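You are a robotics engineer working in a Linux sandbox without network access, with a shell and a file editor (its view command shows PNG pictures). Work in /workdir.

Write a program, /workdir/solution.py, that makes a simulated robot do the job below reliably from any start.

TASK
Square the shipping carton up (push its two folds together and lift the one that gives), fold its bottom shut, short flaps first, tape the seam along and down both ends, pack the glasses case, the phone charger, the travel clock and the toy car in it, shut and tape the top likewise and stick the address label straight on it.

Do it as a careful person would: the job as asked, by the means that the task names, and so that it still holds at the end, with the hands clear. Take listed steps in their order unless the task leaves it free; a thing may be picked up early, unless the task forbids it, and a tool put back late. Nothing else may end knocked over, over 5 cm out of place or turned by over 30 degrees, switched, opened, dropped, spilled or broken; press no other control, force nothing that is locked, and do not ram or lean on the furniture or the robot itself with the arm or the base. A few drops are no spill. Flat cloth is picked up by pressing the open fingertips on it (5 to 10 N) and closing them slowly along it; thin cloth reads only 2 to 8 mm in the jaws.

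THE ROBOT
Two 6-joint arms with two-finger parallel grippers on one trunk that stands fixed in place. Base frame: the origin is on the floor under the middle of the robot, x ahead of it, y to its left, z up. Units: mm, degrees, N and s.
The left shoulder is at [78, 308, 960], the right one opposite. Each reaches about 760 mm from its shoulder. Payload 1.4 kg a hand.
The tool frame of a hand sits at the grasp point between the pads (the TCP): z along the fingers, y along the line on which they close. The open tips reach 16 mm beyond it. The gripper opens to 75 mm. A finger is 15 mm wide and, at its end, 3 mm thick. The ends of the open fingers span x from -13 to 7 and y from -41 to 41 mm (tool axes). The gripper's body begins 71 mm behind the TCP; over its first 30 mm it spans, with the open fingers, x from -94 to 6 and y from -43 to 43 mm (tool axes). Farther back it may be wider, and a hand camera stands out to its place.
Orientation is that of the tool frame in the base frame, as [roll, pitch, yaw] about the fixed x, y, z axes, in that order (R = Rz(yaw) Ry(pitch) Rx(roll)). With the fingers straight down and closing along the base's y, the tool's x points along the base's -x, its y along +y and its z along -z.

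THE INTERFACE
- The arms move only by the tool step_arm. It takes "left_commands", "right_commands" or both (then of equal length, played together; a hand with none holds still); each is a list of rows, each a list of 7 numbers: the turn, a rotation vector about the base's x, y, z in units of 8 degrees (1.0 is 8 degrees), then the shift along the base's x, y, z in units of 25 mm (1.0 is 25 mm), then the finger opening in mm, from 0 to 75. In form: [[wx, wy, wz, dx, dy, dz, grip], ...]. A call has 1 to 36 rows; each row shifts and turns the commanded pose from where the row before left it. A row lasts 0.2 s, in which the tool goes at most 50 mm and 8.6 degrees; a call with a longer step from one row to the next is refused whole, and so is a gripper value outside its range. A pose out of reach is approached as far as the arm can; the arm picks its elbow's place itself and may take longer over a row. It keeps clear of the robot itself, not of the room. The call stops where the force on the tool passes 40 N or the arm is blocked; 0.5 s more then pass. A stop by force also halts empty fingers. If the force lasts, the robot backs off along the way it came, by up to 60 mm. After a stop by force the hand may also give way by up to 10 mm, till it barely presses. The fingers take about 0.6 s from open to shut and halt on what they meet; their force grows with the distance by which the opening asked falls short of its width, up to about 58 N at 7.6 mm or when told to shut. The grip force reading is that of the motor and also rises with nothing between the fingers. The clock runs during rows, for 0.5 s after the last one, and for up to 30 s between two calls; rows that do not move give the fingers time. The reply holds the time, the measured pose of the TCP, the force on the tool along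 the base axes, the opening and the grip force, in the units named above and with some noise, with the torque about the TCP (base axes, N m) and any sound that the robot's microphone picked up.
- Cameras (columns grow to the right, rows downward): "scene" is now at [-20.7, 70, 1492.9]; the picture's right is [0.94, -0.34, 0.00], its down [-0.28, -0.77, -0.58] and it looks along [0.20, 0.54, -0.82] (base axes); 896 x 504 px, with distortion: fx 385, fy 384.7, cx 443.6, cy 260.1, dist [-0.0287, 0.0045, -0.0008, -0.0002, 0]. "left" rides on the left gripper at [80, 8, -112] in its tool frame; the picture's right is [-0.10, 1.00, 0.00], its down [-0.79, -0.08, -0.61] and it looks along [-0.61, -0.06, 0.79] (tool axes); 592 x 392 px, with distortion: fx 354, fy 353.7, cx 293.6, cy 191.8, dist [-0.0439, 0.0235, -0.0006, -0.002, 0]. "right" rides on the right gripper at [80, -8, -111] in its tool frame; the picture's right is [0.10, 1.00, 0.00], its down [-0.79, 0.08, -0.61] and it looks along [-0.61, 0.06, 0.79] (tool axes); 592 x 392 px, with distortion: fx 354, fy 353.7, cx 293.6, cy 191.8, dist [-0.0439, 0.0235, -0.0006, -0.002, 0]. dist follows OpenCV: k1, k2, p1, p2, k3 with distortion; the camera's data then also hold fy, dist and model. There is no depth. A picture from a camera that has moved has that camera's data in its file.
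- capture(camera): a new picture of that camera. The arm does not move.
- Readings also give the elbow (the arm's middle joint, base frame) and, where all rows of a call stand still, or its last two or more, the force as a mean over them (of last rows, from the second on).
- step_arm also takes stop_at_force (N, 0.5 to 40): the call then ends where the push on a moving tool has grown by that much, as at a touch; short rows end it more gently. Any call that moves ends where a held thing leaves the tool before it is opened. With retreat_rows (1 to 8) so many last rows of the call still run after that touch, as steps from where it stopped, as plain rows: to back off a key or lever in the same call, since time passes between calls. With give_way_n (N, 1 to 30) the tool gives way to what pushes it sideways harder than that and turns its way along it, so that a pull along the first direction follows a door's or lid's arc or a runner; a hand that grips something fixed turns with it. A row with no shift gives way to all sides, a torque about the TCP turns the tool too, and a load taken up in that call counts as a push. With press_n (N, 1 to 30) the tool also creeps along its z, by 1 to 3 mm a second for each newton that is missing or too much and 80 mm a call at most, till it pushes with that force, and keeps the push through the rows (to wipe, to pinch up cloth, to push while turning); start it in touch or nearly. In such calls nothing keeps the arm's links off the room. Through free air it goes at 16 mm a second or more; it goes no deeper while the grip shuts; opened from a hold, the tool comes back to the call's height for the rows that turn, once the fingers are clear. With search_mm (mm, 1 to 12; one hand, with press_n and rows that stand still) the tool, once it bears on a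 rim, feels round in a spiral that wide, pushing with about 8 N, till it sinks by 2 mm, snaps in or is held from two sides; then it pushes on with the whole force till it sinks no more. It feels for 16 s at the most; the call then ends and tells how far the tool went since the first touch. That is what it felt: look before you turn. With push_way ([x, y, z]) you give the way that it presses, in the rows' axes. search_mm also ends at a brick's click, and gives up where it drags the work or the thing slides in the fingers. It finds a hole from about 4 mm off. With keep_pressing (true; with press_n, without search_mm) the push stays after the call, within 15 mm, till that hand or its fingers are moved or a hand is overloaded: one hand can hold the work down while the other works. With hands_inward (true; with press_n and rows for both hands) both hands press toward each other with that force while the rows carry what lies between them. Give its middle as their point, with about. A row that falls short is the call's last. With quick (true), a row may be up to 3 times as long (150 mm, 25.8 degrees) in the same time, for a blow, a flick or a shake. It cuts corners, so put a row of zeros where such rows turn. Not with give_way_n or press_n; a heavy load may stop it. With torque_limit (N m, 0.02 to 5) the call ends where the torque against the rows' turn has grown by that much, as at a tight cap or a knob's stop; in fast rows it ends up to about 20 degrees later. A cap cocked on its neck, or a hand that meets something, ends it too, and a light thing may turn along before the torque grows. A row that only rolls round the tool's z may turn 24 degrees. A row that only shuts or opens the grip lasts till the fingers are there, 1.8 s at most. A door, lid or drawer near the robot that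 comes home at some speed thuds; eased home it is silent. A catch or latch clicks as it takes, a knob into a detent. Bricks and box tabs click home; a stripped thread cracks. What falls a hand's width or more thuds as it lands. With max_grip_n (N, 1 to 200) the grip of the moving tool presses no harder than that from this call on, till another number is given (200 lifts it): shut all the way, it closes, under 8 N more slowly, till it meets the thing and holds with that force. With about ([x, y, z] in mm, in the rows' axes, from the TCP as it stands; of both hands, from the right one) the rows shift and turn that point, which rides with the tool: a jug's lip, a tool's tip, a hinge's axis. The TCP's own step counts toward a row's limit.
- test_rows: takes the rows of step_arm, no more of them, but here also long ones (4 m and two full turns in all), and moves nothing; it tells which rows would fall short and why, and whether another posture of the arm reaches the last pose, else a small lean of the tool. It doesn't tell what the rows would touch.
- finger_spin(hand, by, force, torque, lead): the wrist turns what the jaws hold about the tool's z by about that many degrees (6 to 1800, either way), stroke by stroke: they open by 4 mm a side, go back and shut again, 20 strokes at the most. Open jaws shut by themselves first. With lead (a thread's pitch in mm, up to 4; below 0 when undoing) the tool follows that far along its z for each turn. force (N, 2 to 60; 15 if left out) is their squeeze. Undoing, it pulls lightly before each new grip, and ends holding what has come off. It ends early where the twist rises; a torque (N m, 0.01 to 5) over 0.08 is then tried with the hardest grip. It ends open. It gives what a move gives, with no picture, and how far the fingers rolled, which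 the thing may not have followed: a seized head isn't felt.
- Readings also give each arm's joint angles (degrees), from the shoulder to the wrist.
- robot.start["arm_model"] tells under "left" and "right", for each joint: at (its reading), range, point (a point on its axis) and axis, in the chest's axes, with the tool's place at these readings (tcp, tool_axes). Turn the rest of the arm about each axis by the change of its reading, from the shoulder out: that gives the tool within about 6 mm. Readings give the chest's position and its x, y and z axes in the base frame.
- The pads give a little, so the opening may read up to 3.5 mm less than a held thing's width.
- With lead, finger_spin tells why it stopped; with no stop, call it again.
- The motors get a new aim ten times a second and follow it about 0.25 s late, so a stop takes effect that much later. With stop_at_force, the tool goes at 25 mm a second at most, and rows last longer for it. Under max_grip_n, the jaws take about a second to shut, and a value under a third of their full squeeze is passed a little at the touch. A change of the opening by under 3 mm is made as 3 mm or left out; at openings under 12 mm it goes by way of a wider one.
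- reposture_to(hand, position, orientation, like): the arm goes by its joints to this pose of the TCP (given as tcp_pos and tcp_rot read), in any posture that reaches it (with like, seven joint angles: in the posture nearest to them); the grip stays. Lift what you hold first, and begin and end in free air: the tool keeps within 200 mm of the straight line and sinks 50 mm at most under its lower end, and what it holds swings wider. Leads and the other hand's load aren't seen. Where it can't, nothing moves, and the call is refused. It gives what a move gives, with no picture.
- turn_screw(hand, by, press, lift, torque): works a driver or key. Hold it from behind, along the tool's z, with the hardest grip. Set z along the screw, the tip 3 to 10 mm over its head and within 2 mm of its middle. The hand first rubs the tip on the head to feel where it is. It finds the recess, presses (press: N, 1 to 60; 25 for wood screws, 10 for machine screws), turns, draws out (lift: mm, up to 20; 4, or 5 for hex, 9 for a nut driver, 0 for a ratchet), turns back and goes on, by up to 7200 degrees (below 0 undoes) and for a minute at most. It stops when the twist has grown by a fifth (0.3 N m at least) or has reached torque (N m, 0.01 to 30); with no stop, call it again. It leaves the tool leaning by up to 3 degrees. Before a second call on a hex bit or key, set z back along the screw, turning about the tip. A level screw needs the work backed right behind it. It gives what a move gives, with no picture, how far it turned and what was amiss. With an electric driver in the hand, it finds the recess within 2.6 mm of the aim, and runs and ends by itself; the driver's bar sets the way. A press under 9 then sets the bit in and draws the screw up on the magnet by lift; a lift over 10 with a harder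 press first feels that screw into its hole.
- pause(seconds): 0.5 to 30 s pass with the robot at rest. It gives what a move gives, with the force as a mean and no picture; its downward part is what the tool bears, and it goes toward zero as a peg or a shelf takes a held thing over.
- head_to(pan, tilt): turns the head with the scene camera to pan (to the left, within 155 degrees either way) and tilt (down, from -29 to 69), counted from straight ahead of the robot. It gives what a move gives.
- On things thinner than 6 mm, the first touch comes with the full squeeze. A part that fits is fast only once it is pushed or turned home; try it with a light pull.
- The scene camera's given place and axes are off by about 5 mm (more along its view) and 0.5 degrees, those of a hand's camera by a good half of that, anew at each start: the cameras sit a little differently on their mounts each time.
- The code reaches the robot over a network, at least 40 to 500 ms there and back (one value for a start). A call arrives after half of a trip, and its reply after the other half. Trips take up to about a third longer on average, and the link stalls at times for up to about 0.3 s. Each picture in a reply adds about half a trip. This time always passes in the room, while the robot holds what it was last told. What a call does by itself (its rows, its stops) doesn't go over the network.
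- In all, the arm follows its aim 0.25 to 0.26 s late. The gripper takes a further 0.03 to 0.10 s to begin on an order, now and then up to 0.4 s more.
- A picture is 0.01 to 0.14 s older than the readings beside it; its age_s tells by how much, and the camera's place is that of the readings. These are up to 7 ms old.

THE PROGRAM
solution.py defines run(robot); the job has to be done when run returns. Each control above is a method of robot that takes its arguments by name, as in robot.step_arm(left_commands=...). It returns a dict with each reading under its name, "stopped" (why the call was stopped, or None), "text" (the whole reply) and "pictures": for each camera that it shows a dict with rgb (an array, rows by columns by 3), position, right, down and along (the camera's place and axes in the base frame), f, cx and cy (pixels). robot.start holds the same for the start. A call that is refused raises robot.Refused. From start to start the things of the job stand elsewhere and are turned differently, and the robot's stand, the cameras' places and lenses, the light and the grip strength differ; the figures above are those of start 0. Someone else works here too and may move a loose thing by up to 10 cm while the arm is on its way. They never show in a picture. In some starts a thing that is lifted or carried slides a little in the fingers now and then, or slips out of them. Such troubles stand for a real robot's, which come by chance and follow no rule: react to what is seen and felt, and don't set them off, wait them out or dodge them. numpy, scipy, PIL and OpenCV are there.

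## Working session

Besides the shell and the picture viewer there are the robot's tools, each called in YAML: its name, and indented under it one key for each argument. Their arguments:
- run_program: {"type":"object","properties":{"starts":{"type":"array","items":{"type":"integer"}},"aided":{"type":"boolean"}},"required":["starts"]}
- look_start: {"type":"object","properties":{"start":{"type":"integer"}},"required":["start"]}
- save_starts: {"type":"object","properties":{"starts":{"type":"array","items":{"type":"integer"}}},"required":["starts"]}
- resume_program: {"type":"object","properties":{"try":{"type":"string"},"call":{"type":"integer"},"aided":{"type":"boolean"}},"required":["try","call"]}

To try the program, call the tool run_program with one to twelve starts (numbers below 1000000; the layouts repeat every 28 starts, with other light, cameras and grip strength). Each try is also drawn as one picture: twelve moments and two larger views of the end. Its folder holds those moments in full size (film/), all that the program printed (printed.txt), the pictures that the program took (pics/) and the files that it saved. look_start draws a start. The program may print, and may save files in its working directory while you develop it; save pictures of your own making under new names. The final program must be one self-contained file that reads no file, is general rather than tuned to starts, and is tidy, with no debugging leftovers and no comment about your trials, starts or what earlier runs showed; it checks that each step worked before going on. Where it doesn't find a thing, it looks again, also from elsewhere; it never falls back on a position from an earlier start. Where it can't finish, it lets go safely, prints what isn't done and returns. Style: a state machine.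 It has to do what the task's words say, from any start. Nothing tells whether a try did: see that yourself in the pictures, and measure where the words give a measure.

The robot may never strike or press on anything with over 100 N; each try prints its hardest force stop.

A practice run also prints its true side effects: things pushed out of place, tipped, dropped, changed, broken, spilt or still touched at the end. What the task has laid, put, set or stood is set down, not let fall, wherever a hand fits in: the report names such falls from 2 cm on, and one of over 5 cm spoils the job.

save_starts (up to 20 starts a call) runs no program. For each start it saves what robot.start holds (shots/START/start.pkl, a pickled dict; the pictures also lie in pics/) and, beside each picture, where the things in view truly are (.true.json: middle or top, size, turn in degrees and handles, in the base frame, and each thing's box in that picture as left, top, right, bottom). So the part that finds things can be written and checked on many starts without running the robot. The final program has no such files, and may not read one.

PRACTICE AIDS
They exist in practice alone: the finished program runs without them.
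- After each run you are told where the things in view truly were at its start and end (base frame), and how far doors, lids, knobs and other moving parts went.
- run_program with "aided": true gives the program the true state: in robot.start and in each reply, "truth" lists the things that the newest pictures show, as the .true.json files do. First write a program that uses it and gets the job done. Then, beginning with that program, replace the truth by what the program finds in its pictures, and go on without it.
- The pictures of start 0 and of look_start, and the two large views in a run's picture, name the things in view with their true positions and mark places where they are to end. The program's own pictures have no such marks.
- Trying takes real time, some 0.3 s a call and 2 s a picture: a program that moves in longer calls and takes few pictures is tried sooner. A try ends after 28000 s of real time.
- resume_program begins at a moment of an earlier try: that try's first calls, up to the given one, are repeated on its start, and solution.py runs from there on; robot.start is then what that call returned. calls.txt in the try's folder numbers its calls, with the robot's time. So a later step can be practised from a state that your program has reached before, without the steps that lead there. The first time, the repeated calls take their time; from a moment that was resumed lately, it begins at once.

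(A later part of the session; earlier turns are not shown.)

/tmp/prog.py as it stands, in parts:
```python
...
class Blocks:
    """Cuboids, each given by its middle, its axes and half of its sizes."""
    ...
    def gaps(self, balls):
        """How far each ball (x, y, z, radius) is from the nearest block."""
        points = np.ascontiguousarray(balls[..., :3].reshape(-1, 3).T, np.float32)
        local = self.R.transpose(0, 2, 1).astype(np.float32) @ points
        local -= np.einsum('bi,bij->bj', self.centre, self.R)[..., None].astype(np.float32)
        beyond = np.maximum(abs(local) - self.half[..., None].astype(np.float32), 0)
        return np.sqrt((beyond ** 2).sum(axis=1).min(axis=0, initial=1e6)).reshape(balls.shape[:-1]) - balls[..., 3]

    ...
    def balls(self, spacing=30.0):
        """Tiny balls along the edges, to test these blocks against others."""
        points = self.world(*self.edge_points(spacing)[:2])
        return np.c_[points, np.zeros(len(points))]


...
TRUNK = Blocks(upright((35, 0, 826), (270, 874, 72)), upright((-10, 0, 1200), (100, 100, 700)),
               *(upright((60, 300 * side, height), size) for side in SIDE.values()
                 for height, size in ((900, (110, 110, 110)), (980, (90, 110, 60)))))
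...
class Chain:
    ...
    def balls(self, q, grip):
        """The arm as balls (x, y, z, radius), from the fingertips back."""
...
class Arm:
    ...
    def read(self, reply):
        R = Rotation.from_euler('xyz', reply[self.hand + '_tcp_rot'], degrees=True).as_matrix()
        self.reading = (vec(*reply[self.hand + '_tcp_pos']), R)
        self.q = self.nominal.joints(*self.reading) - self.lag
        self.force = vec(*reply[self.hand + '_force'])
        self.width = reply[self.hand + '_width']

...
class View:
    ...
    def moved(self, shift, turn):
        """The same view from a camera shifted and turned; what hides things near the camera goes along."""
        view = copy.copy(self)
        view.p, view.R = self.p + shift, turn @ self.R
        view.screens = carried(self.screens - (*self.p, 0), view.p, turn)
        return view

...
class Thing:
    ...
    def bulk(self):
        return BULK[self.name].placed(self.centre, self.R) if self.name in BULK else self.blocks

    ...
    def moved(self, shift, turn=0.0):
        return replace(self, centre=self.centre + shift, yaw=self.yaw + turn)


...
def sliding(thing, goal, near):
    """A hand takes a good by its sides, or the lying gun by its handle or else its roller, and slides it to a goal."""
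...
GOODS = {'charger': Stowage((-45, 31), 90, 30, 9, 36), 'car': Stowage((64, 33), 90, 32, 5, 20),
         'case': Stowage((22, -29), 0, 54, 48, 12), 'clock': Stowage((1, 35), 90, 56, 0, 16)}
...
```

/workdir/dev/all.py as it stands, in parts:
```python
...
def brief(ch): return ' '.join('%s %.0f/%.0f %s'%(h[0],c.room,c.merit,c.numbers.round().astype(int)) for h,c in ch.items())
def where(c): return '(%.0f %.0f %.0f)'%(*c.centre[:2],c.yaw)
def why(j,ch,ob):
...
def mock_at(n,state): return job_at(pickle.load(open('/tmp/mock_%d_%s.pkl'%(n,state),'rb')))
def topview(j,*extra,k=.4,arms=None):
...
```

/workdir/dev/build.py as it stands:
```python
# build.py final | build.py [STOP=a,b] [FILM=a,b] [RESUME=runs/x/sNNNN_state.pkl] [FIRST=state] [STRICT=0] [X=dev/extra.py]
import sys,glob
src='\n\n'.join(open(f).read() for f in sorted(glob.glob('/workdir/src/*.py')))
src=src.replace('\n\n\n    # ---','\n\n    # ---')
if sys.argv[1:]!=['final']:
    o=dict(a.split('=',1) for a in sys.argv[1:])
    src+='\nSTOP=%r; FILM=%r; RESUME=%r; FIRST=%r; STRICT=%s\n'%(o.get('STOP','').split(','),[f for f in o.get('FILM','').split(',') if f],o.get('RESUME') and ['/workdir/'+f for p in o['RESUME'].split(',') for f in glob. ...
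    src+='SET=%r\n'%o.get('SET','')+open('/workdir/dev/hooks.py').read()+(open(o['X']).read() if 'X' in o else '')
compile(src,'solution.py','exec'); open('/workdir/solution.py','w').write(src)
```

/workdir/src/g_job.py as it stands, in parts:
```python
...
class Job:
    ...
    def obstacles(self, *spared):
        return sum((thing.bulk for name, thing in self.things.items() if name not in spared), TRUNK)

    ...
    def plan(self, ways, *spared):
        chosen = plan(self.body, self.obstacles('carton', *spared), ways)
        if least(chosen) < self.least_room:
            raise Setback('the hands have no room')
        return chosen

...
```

```bash
cd /workdir && diff <(cat src_113/*.py) <(cat src/*.py) | head -220; cat dev/all.py
```

```text
282a283
>     exact: bool = False                                              # whether the tool has to be right there
540a542,547
>     def lead(self, **paths):
>         """Lead hands up to the work, let them take hold and go on. Card that gives seems to slip from the jaws."""
>         for begin, end in ((0, 1), (1, 2), (2, None)):
>             parts = {hand: path[begin:end] for hand, path in paths.items()}
>             self.go(may_slip=begin == 1, step=8, turn=4, rest=2 * (begin == 1), **parts)
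> 
555a563
>             self.settle(*(hand for hand, aim in zip(paths, aims) if aim.exact), tolerance=2)
1474c1482,1484
<             return Aim(flap.point(bend, 58 + back, 0, along), R, grip=grip, near=held.blocks if grip else Blocks())
---
>             if grip:
>                 return Aim(flap.point(carton.upper[side], 58 + back, 0, along), R, grip=grip, near=held.blocks)
>             return Aim(flap.point(bend, 58, 0, along), R, grip=0)
1525c1535,1538
<     thrusts = [force * cos(angle) for angle, force, _ in LONG_FOLD]
---
> 
>     def stages(side):
>         creased = carton.upper[side] > 33
>         return [(angle, max(0, angle - 50) / 5 if creased else force, grip) for angle, force, grip in LONG_FOLD]
1528a1542
>         thrusts = [force * cos(angle) for angle, force, _ in stages(4 - side)]
1537,1538c1551,1552
<                 for angle, force, grip in LONG_FOLD]
<         fold = [astride, *fold, released, released.by(Z * 40)]
---
>                 for angle, force, grip in stages(side)]
>         fold = [astride.by(exact=True), *fold, released, released.by(Z * 40)]
1556c1570
< GUN_HOLD, GUN_AXES = vec(-55, -17, 29), axes(leaning(X, 42), -X)
---
> GUN_HOLD, GUN_NOSE, GUN_AXES = vec(-55, -17, 29), vec(143, -52, 29), axes(leaning(X, 42), -X)
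1562c1576
< ROLLER = (vec(143, -52, 29) - GUN_HOLD) @ GUN_AXES
---
> ROLLER = (GUN_NOSE - GUN_HOLD) @ GUN_AXES
1584,1586c1598,1606
<     """A hand takes the lying gun by its handle, or a good by its sides, and slides it to a goal."""
<     good = GOODS.get(thing.name)
<     hold, turn, grip, leeway = (Z * 29, good.turn, good.width + 12, good.leeway) if good else (GUN_HOLD, 0, 50, 0)
---
>     """A hand takes a good by its sides, or the lying gun by its handle or else its roller, and slides it to a goal."""
>     def ways(hand, hold, turns, grip, leeway=0, most_lean=42, room=AMPLE):
>         def path(lean, aside, face, off, turn):
>             R = rot(Z, turn) @ axes(leaning(X, lean) + Y * sin(aside), X * np.sign(face))
>             first, last = (Aim(at.point(*hold) + heading(at.yaw + turn) * off, at.R @ R, grip=grip, near=near)
>                            for at in (thing, goal))
>             before, after = (aim.by(Z * 35 - aim.R[..., 2] * 30) for aim in (first, last))
>             return [before, first, first.by(grip=0), first.by(grip=0, push=Z * 3), last.by(grip=0, push=Z * 3),
>                     last.by(grip=0), last, after]
1588,1594c1608
<     def path(lean, aside, face, off):
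<         R = rot(Z, turn) @ axes(leaning(X, lean) + Y * sin(aside), X * np.sign(face))
<         first, last = (Aim(at.point(*hold) + heading(at.yaw + turn) * off, at.R @ R, grip=grip, near=near)
<                        for at in (thing, goal))
<         before, after = (aim.by(Z * 35 - aim.R[..., 2] * 30) for aim in (first, last))
<         return [before, first, first.by(grip=0), first.by(grip=0, push=Z * 3), last.by(grip=0, push=Z * 3),
<                 last.by(grip=0), last, after]
---
>         return {hand: Ways(path, (-12, 15, most_lean), (-27, 0, 27), FACES, (-leeway, 0, leeway), turns, room=room)}
1596c1610,1614
<     return [{hand: Ways(path, (-12, 15, 42), (-27, 0, 27), FACES, (-leeway, 0, leeway))} for hand in HANDS]
---
>     good = GOODS.get(thing.name)
>     if good:
>         return [ways(hand, Z * 29, [good.turn] * 3, good.width + 12, good.leeway) for hand in HANDS]
>     return [*(ways(hand, GUN_HOLD, (0, 0, 0), 50) for hand in HANDS),
>             ways('left', GUN_NOSE + Z * 8, (100, 150, 200), 60, most_lean=65, room=SCANT)]
1931c1949
<         (lead or partial(self.body.go, step=8, turn=4))(**paths)
---
>         (lead or self.body.lead)(**paths)
2142,2146c2160,2165
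<     def slide(self, goal, force=200):
<         """Slide the gun or a good to a goal, and look at it there."""
<         name, beside = goal.name, self.things.keys() & {'carton', 'tray', *GOODS} - {goal.name}
<         near = sum((self.things[other].bulk for other in beside), Blocks())
<         (hand, choice), = self.plan(sliding(self.things[name], goal, near), name, *beside).items()
---
>     def slide(self, name, goals, force=200):
>         """Slide the gun or a good to the first of some goals that a hand can take it to, and look at it there."""
>         beside = self.things.keys() & {'carton', 'tray', *GOODS} - {name}
>         ways_to = partial(sliding, self.things[name], near=sum((self.things[other].bulk for other in beside), Blocks()))
>         goal = next((goal for goal in goals if self.room(ways_to(goal), name, *beside) >= self.least_room), goals[0])
>         (hand, choice), = self.plan(ways_to(goal), name, *beside).items()
2152a2172,2178
>     def slide_gun(self, goal):
>         """Slide the gun to a goal, or part of the way."""
>         gun, obstacles = self.things['gun'], self.obstacles('gun')
>         stops = [gun.moved((goal.centre - gun.centre) * shift, wrap(goal.yaw - gun.yaw) * turn)
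>                  for shift, turn in itertools.product((1, 0.7, 0.4), (0.5, 0))]
>         self.slide('gun', [goal, *(stop for stop in stops if obstacles.gaps(stop.bulk.balls()).min() > SCANT)])
> 
2154c2180
<         """Where the gun lies. If someone has given it another place, it belongs there from now on."""
---
>         """See where the gun lies. If someone has given it another place, it belongs there from now on."""
2159d2184
<         return self.things['gun']
2163,2165c2188,2192
<         body, carton, gun, rest = self.body, self.things['carton'], self.look_at_gun(), self.handy_place()
<         if self.room(fetching(gun, carton), 'gun') < self.least_room:
<             self.slide(rest)
---
>         self.look_at_gun()
>         body, carton, rest = self.body, self.things['carton'], self.handy_place()
>         for _ in range(3):
>             if self.room(fetching(self.things['gun'], carton), 'gun') < self.least_room:
>                 self.slide_gun(rest)
2221,2222c2248,2251
<         if self.look_at_gun().way_to(self.gun_home) > 30:
<             self.slide(self.gun_home)
---
>         self.look_at_gun()
>         for _ in range(3):
>             if self.things['gun'].way_to(self.gun_home) > 30:
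>                 self.slide_gun(self.gun_home)
2231c2260
<         return self.slide(good.moved(X * (42 - gap)), GENTLE) if gap < AMPLE + 3 * self.in_a_row else view
---
>         return self.slide(name, [good.moved(X * (42 - gap))], GENTLE) if gap < AMPLE + 3 * self.in_a_row else view
# the program's sources in one namespace
import glob,sys,pickle,json,time
open('/tmp/prog.py','w').write('\n\n'.join(open(f).read() for f in sorted(glob.glob('/workdir/src/*.py')))+'\nSTOP=FILM=[];RESUME=None;TRUTH=0\n'+open('/workdir/dev/hooks.py').read())
exec(compile(open('/tmp/prog.py').read(),'/tmp/prog.py','exec')); Dev.log=sys.stdout
class Pic(dict):
    def __getitem__(s,k): v=dict.__getitem__(s,k); return cv2.imdecode(v,1) if k=='rgb' and v.ndim<3 else v
def shots(run):
    f=open(run+'/shots.pkl','rb'); out=[]
    try:
        while 1: e=list(pickle.load(f)); e[2]=Pic(e[2]); out.append(e)
    except EOFError: return out
class Fake:
    class Refused(Exception): pass
    start=pickle.load(open('/workdir/shots/27/start.pkl','rb'))
    def capture(s,camera): return {'pictures':{camera:s.pic}}
def job_at(d,pic=None):
    j=Dev.job=Job(Fake()); thaw(j,copy.deepcopy(d)); j.robot.pic=pic; return j
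def job_of(pattern): return job_at(pickle.load(open(sorted(glob.glob('/workdir/runs/'+pattern))[-1],'rb'))[2])
np.set_printoptions(precision=1,suppress=True,linewidth=200)
def draw(im,view,blocks,col=(0,255,0),k=1,sp=4):
    o=Outline(view,blocks,sp); P=o.points(blocks)
    for (x,y),s in zip((view.project(P)+.5)*k-.5,view.shows(P)):
        if abs(x)<1e4 and abs(y)<1e4: cv2.circle(im,(round(x),round(y)),0,col if s else (255,0,255),-1)
def big(rgb,k=1): return cv2.resize(np.ascontiguousarray(rgb[...,::-1]),None,fx=k,fy=k,interpolation=cv2.INTER_CUBIC)
def tile(ims,cols,out='/tmp/m.png'):
    ims=list(ims)
    while len(ims)%cols: ims.append(ims[0]*0)
    cv2.imwrite(out,np.vstack([np.hstack(ims[i:i+cols]) for i in range(0,len(ims),cols)]))
TRUE={'tray':'lost property tray','feeder':'label feeder','label':'address label','gun':'red tape gun','case':'glasses case','charger':'phone charger','clock':'travel clock','car':'toy car'}

def layouts(pat='05[12]_*'):
    for run in sorted(glob.glob('/workdir/runs/'+pat),key=lambda r:int(r.split('start')[1])):
        s=int(run.split('start')[1]); f='/workdir/runs/layout%02d.pkl'%s
        if not os.path.exists(f):
            S=shots(run); j=job_at(S[-1][3]); T={t['name']:t for e in S[::-1] for t in e[4]}
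            for n,t in TRUE.items():
                if t in T: j.things[n]=Thing(n,on_table(T[t]['centre']),T[t]['yaw'])
            pickle.dump({n:(t.centre,t.yaw) for n,t in j.things.items()},open(f,'wb'))
    for f in sorted(glob.glob('/workdir/runs/layout*.pkl')):
        j=Dev.job=Job(Fake()); j.things={n:(Carton if n=='carton' else Thing)(n,*t) for n,t in pickle.load(open(f,'rb')).items()}
        for a in j.body.arms.values(): a.q=PARKED.copy(); a.forget()
        yield int(f[-6:-4]),j
def brief(ch): return ' '.join('%s %.0f/%.0f %s'%(h[0],c.room,c.merit,c.numbers.round().astype(int)) for h,c in ch.items())
def where(c): return '(%.0f %.0f %.0f)'%(*c.centre[:2],c.yaw)
def why(j,ch,ob):
    out=[]
    for h,c in ch.items():
        arm=j.body.arms[h]; L=[]
        for k,a in enumerate(c.aims):
            q=arm.joints(a); b=arm.balls(q,a.grip,c.ways.load)
            for n,v in (('lo',(q-Q_LOW)*(3,3,.9,3,3,3)),('hi',(Q_HIGH-q)*3),('near',a.near.gaps(b[:len(LEEWAY)])+LEEWAY),('tab',TABLE.gaps(b[:len(LEEWAY)])+LEEWAY),('ob',ob.gaps(b)+5*(b[:,3]<18)))+((('arm',gaps_between(b,ch[OTHER[h]].balls[k])-6),) if len(ch)>1 else ()):
                L.append((v.min(),n,v.argmin(),k))
        L.sort(); seen=[]
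        for v,n,i,k in L:
            if n not in [s[1] for s in seen] and v<25 and len(seen)<3: seen.append((v,n,i,k))
        out.append('%s%s '%(h[0],c.numbers.round().astype(int))+' '.join('%.0f:%s%d@%d'%s for s in seen))
    return ' | '.join(out)
def mock_at(n,state): return job_at(pickle.load(open('/tmp/mock_%d_%s.pkl'%(n,state),'rb')))
def topview(j,*extra,k=.4,arms=None):
    im=np.full((int(1100*k),int(1500*k),3),255,np.uint8); P=lambda p:(int((750-p[1])*k),int((1000-p[0])*k))
    def box(B,col):
        for b in B.balls(6): cv2.circle(im,P(b),0,col,-1)
    box(TRUNK,(0,0,0))
    for n,t in j.things.items(): box(t.blocks if n=='table' else t.bulk,(0,100,200) if n=='carton' else (120,120,120))
    for c in extra: box(c.blocks,(0,170,0))
    for B in arms or []:
        for b in B: cv2.circle(im,P(b),max(1,int(b[3]*k)),(255,0,0),1)
    return im
```

```bash
cd /workdir && sed -n 1,260p src/g_job.py
```

```text
# ---------------------------------------------------------------- the job

PATIENCE = 6                                     # setbacks in a row, after which the job is given up


class Job:
    """The state machine. Each state looks, acts, checks what came of it and returns the next state."""

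    def __init__(self, robot):
        self.robot = robot
        self.body = Body(robot)
        self.eyes = Eyes(robot, self.body)
        self.things = {}                         # what is on the table, by name
        self.intended = None                     # the carton as the step under way is to leave it
        self.gun_home = None                     # where the tape gun belongs
        self.fallen = set()                      # what has slipped from a hand and lies where it fell
        self.strips = self.bad_strips = 0        # of tape; a seam takes two
        self.packed = []
        self.label_hold = None                   # the label as it lay, and the hand's stance on it
        self.gun_back = self.labelled = self.smoothed = False
        self.setbacks = self.in_a_row = 0

    def run(self):
        state = self.next_state()
        while state and self.in_a_row < PATIENCE and self.setbacks < 5 * PATIENCE:
            state = self.go_through(state)
        if state:
            self.give_up()

    def go_through(self, state):
        self.body.start_afresh()
        try:
            state()
        except (Setback, ValueError, self.robot.Refused) as setback:
            print(f'{state.__name__}: {setback}')
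            self.in_a_row, self.setbacks = self.in_a_row + 1, self.setbacks + 1
            return self.recover
        if state != self.recover:
            self.in_a_row = 0
        return self.next_state()

    @property
    def least_room(self):
        """What the hands make do with; less when a step has failed before."""
        return max(0, SCANT - 3 * self.in_a_row)

    @property
    def restless(self):
        """Whether a step has failed so often that it is better tried at another spot."""
        return self.in_a_row in (2, 4)

    def next_state(self):
        """The first step that is not done yet."""
        if not self.things:
            return self.look_round
        carton = self.things['carton']
        due = ((self.calibrate, not self.eyes.calibrated),
               (self.square_up, carton.lying and carton.corner < 45),
               (self.tip_over, carton.lying or (self.strips == 2 and not any(carton.lower))),
               (self.pack, self.strips == 2 and len(self.packed) < len(GOODS)),
               (self.fold_short_flaps, min(carton.upper[::2]) < 50),
               (self.fold_long_flaps, min(carton.upper[1::2]) < 33),
               (self.tape, self.strips < 4),
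               (self.tidy_gun, not self.gun_back),
               (self.take_label, not self.label_hold),
               (self.stick_label, not self.labelled),
               (self.smooth_label, not self.smoothed))
        return next((state for state, is_due in due if is_due), None)

    def not_done(self):
        carton = self.things.get('carton')
        steps = (('squaring the carton up', not carton or carton.corner < 45),
                 ('shutting and taping its bottom', self.strips < 2),
                 *((f'packing the {name}', name not in self.packed) for name in GOODS),
                 ('shutting and taping its top', self.strips < 4),
                 ('putting the tape gun back', self.strips and not self.gun_back),
                 ('sticking the label on', not self.smoothed))
        return [step for step, is_open in steps if is_open]

    def obstacles(self, *spared):
        return sum((thing.bulk for name, thing in self.things.items() if name not in spared), TRUNK)

    def room(self, ways, *spared):
        return least(plan(self.body, self.obstacles('carton', *spared), ways))

    def plan(self, ways, *spared):
        chosen = plan(self.body, self.obstacles('carton', *spared), ways)
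        if least(chosen) < self.least_room:
            raise Setback('the hands have no room')
        return chosen

    def gaps_round(self, carton, places):
        """At each place (x, y, yaw), how far the carton keeps from other things and its middle part from the edge."""
        table, obstacles = self.things['table'], self.obstacles('carton') + self.gun_home.bulk
        outline = np.unique((replace(carton, centre=NONE, yaw=0).blocks.balls(45) / 5).round() * 5, axis=0)
        for place in places:
            balls = carried(outline, on_table(place), rot(Z, place[2]))
            yield min(obstacles.gaps(balls).min(), inside_edge(table, 0.55 * on_table(place) + 0.45 * balls[:, :3]))

    def best_spot(self, carton, steps, *spared):
        """Where the carton leaves the hands most room for the first of some steps.

        If possible, that holds when it stands a little askew, and for the other steps too.
        """
        obstacles, rng, rated = self.obstacles('carton', *spared), np.random.default_rng(self.setbacks), []
        wishes = [(steps[0], 4), (steps[0], -4), *((ways_at, 0) for ways_at in steps[1:])]

        def merit(ways_at, place, enough):
            return rough_merit(self.body, obstacles, ways_at(carton.at(place)), enough)

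        def cost(place):
            way = norm((place - carton.place) / (60, 60, 25))
            return way + 3 * bool(way) + 20 * self.restless * max(0, 1 - way)

        def rate(places, count):
            free = itertools.islice(((gap, place) for gap, place in zip(self.gaps_round(carton, places), places)
                                     if gap > SCANT or (place == carton.place).all()), count)
            hopes = [(merit(steps[0], place, np.clip(gap + 6, ENOUGH, 20)) - cost(place), place) for gap, place in free]
            for value, place in sorted(hopes, key=lambda hope: -hope[0]):
                for ways_at, turn in wishes:
                    hopeless = len(rated) > 2 and value < rated[0][0]
                    value -= 0.3 * (28 if hopeless else min(28, 16 - merit(ways_at, place + Z * turn, 16)))
                rated.append((value, place))
                rated.sort(key=lambda spot: -spot[0])

        rate([carton.place, *rng.uniform((340, -200, -140), (620, 280, 10), (5000, 3))], 90)
        for good_enough in (9, 7, 6, 0):
            for spread in (40, 25, 15, 8):
                centres = rng.choice([place for _, place in rated[:spread // 8]], 200)
                rate(rng.normal(centres, (spread, spread, 2 + spread / 3)), 14)
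            if self.room(steps[0](carton.at(rated[0][1])), *spared) > good_enough:
                break
        return carton.at(rated[0][1])

    def approach(self, **aims):
        for hand, aim in aims.items():
            self.body.arms[hand].grip = aim.grip
        self.body.travel(self.obstacles(), **aims)
        self.body.settle(*aims, tolerance=2)

    def make_sure_of(self, name, camera='scene'):
        if has_moved(self.eyes.view(camera), self.things[name]):
            raise Setback(f'the {name} has been moved')

    def put_back(self, hand):
        """Set what a hand holds down where it belongs."""
        arm = self.body.arms[hand]
        above, grasp = arm.load.way_back
        self.approach(**{hand: above.by(grip=0)})
        self.body.go(step=6, **{hand: grasp.by(grip=0)})
        self.things[arm.load.thing.name] = arm.load.thing
        self.fallen.discard(arm.load.thing.name)
        arm.let_go()
        self.body.go(step=10, **{hand: [grasp.by(grip=0)] * 3 + [grasp, above]})

    def begin(self, ways):
        """Plan a step and bring the hands to its beginning; tell the rest of their paths."""
        paths = {hand: choice.aims for hand, choice in self.plan(ways).items()}
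        self.approach(**{hand: path[0] for hand, path in paths.items()})
        return {hand: path[1:] for hand, path in paths.items()}

    def perform(self, ways, intended, lead=None):
        """Do something to the carton, and see what has become of it."""
        paths = self.begin(ways)
        self.make_sure_of('carton')
        self.intended = intended
        (lead or self.body.lead)(**paths)
        return self.find_carton()

    def find_carton(self):
        """Look at the carton: where it is meant to be and where it was, ever more widely, at last from a hand."""
        guesses = [guess for guess in (self.intended, self.things['carton']) if guess]
        obstacles = self.obstacles('carton') + guesses[0].blocks
        for camera in ('scene', 'left'):
            lookouts = self.viewpoints(camera, guesses[0].frame[0], (400, 500), 45)[:1] if camera in HANDS else ()
            self.body.travel(obstacles, **self.parked() | {camera: self.body.left.posture(q) for q in lookouts})
            view, fits = self.eyes.view(camera), []
            for radius, turn, enough in ((36, 12, 0.7), (110, 42, 0.55), (200, 90, 0.5)):
                fits += [match_carton(view, guess, radius, turn) for guess in guesses]
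                carton, share = max(fits, key=lambda fit: evidence(view, cardboard(view), fit[0].blocks))
                if share > enough:
                    self.things['carton'], self.intended = replace(carton, corner=90) if carton.stiff else carton, None
                    return self.things['carton']
        raise Setback('the carton is not to be seen')

    def parked(self, *hands):
        """Out of the scene camera's way; till the room is known, each arm only rises where it stands."""
        return {hand: arm.posture(PARKED if self.things else vec(arm.q[0], *RAISED[1:]))
                for hand, arm in self.body.arms.items() if hand in (hands or HANDS)}

    def look_closely(self, name, hand):
        """Look at a thing from just above it; if it is not there, look round it, and then from farther off."""
        enough = 0.57 if name == 'gun' else 0.45
        for _ in range(4):
            thing = self.things[name]
            self.begin(peering(hand, thing.middle, self.things['carton'], along=thing.yaw if name == 'gun' else None))
            view = self.eyes.view(hand)
            score, self.things[name] = search(view, thing, [thing.centre], 21, thing.yaw + np.arange(-30, 31, 6), 3)
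            if score > enough - 0.03 * self.in_a_row and not has_moved(view, self.things[name]):
                return view
            score, self.things[name] = search(view, thing, [thing.centre], 110, range(0, 360, 10), 5)
            if score > enough - 0.12 and self.things[name].way_to(thing) < 20:
                return view
            if score < enough + 0.05:
                self.park()
                self.things[name] = search(self.eyes.view(), thing, [thing.centre], 130, range(0, 360, 8), 4)[1]
        raise Setback(f'the {name} is not to be seen')

    def shift_carton(self, goal):
        """Take the carton to a goal, or to a place from which that is easier; tell by how much it stayed behind."""
        carton, rng = self.things['carton'], np.random.default_rng(self.setbacks)

        def is_free(begin, end):
            gaps = list(self.gaps_round(carton, np.linspace(begin, end, 9)))
            return min(gaps) >= min(gaps[0] - 2, SCANT)

        def way_left(place):
            return norm((goal.place - place) * (1, 1, 3)) + 300 * (not is_free(place, goal.place))

        shares = rng.uniform(0, 1, (150, 1))
        places = goal.place + shares * (carton.place - goal.place + rng.normal(0, (60, 60, 10), (150, 3)))
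        places = [place for place in (goal.place, *places)
                  if abs(place[2] - carton.yaw) <= 100 and is_free(carton.place, place)]
        for means, place in itertools.product((means_of_moving, towing), sorted(places, key=way_left)[::3]):
            stop = (carton if means is towing else goal).at(place)
            ways = means(carton, stop)
            if ways and self.room(ways) >= self.least_room:
                return stop.place - self.perform(ways, stop).place
        raise Setback('the hands cannot shift the carton')

    def make_room(self, steps, *spared):
        """Shift the carton, if need be, to where the hands have room for the next steps; tell where it is then."""
        def room(spot):
            return self.room(steps[0](spot), *spared)

        carton = self.things['carton']
        if room(carton) < ENOUGH or self.restless:
            goal, behind = self.best_spot(carton, steps, *spared), NONE
            wanted = np.clip(room(goal) - 3, SCANT, ENOUGH - 1)
            for shifts in range(5):
                if (room(carton) >= wanted and shifts >= self.restless) or carton.way_to(goal) < 3:
                    break
                behind = self.shift_carton(goal.at(goal.place + np.clip(behind, (-5, -5, -2), (5, 5, 2))))
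                carton = self.things['carton']
        return carton

    def park(self, *hands):
        self.body.travel(self.obstacles(), **self.parked(*hands))

    def viewpoints(self, hand, target, distances, tilt):
        """Free postures in which a hand's camera looks at a point."""
        draw = partial(np.random.default_rng(0).uniform, size=(1500, 1))
        R = rot(heading(draw(0, 360)), draw(0, tilt)) @ axes(-Z, heading(draw(0, 360))) @ axes(CLEAR_SIGHT, X).T
        postures = self.body.arms[hand].joints(Aim(target, R, CAMERA_AT + CLEAR_SIGHT * draw(*distances)))
        postures = postures[joint_room(postures) > 8]
        free = [q for q in postures if self.body.clearance(self.obstacles(), **{hand: q}).min() > 30]
        if not free:
            raise Setback(f'the {hand} hand has nowhere to look from')
        return np.array(free)
```

```bash
cd /workdir && cat > /tmp/t1.py <<'E'
exec(open('/workdir/dev/all.py').read())
j=mock_at(13,'pack'); print(j.packed, list(GOODS))
name=[n for n in GOODS if n not in j.packed][0]; good=j.things[name]
gap = TRUNK.gaps(good.moved(Z * 40).bulk.balls(10)).min(); print(name,where(good),gap,where(j.things['carton']))
beside = j.things.keys() & {'carton', 'tray', *GOODS} - {name}
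near=sum((j.things[o].bulk for o in beside),Blocks())
for w in sliding(good,good.moved(X*(42-gap)),near):
    ob=j.obstacles('carton',name,*beside); ch=plan(j.body,ob,[w]); print(brief(ch),why(j,ch,ob))
cv2.imwrite('/tmp/m.png',topview(j,k=.6))
E
python3 /tmp/t1.py; sed -n 480,530p src/g_job.py; ls -d runs/*_start{97,125,69,41}; grep -n "slid" runs/11[35]_start125/log.txt runs/1*_start97/log.txt | head
```

```text
['charger', 'car'] ['charger', 'car', 'case', 'clock']
case (209 -406 87) 10.37259292602539 (366 -128 -49)
l -126/-126 [-11  23   0  33   0] l[-11  23   0  33   0] -126:hi5@1 -113:lo2@7 21:ob10@7
r 3/0 [16 21  0 14  0] r[16 21  0 14  0] 3:near11@6 3:ob4@1 21:lo5@0
    def pack(self):
        body = self.body
        waiting = [name for name in GOODS if name not in self.packed]
        name = waiting[0]

        def ways_at(spot, k=0):
            others = sum((self.things[other].bulk for other in waiting[k + 1:]), self.things['tray'].bulk)
            return packing(spot, self.things[waiting[k]], others, self.packed + waiting[:k])

        def check_hold():
            if abs(body.right.width - GOODS[name].width) > 9:
                raise Setback(f'the {name} is not in the hand')

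        view = self.free_good(name)
        if name == 'charger':
            either_way = (self.things[name].moved(NONE, turn) for turn in (0, 180))
            self.things[name] = max(either_way, key=partial(prong_lines, view))
        carton = self.make_room([partial(ways_at, k=k) for k in range(len(waiting))], 'tray', *waiting)
        hover, pick, place, within, above = self.plan(ways_at(carton), 'tray', *waiting)['right'].aims
        self.approach(right=hover)
        self.make_sure_of(name, 'right')
        body.reach(right=[pick.by(pick.R[:, 2] * -30), pick], step=12)
        body.set_grip(GENTLE, right=0)
        check_hold()
        good = self.things.pop(name)
        body.right.take_up(Load(0.7, place.at, pick.holding(good.bulk), good, (hover, pick)))
        body.go(right=[pick.by(Z * 30, grip=0), hover.by(grip=0)], step=10)
        check_hold()
        self.approach(right=above.by(grip=0))
        self.make_sure_of('carton')
        body.go(right=within.by(grip=0), step=10)
        for shift, lack in ((0, 11), (8, 11), (-8, 11), (0, 36 if good.toppled or self.in_a_row else 16)):
            down = place.by(carton.R[:, 0] * shift, grip=0)
            body.reach(right=down.by(Z * 42), step=10, tolerance=3)
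            body.go(right=down.by(push=Z * -1.5), step=6, rest=2)
            check_hold()
            if body.right.lack() < lack:
                break
        else:
            raise Setback('the hand does not get down into the carton')
        body.right.let_go()
        self.packed.append(name)
        body.set_grip(right=body.right.width + 11)
        body.go(right=[within.by(grip=None), above.by(grip=None)], step=14)
        self.find_carton()

    def take_label(self):
        body, label = self.body, self.things['label']
        if dot(self.things['feeder'].centre - label.centre, label.R[:, 1]) < 0:
            self.things['label'] = label = label.moved(NONE, 180)
        self.things['feeder'] = feeder_under(label)
runs/091_start41
runs/095_start69
runs/105_start97
runs/106_start97
runs/107_start97
runs/113_start125
runs/115_start125
runs/107_start97/log.txt:6:386 slid r 0,-1,0 p0 w66  C=349,-113,792/135/90 case=209,-406,762/87/0 charger=383,-7,761/48/0 clock=303,-416,772/90/0 car=465,-75,766/42/0 label=490,-402,815/-94/0
runs/107_start97/log.txt:7:388 slid r 0,0,-1 p0 w55  C=349,-113,792/135/90 case=210,-406,763/88/3
runs/107_start97/log.txt:8:390 slid r -1,1,-1 p3 w55  C=349,-113,792/135/90
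runs/107_start97/log.txt:9:392 slid r 3,0,3 p3 w55  C=349,-113,792/135/90 case=251,-406,768/89/3
runs/107_start97/log.txt:10:394 slid r 5,-2,0 p0 w54  C=349,-113,792/135/90 case=254,-407,765/88/3
runs/107_start97/log.txt:11:396 slid r 5,-1,0 p0 w66  C=349,-113,792/135/90 case=253,-408,762/89/0
runs/107_start97/log.txt:12:398 slid r 2,0,1 p0 w66  C=349,-113,792/135/90
```

```bash
cd /workdir && python3 dev/build.py STRICT=6 && rm -rf src_118 && cp -r src src_118 && grep -n "^STOP=" solution.py && df -h /workdir | tail -1 && du -sh runs
```

```text
2420:STOP=['']; FILM=[]; RESUME=None; FIRST=None; STRICT=6
/dev/vda        252G   16G   66G  19% /
14G	runs
```

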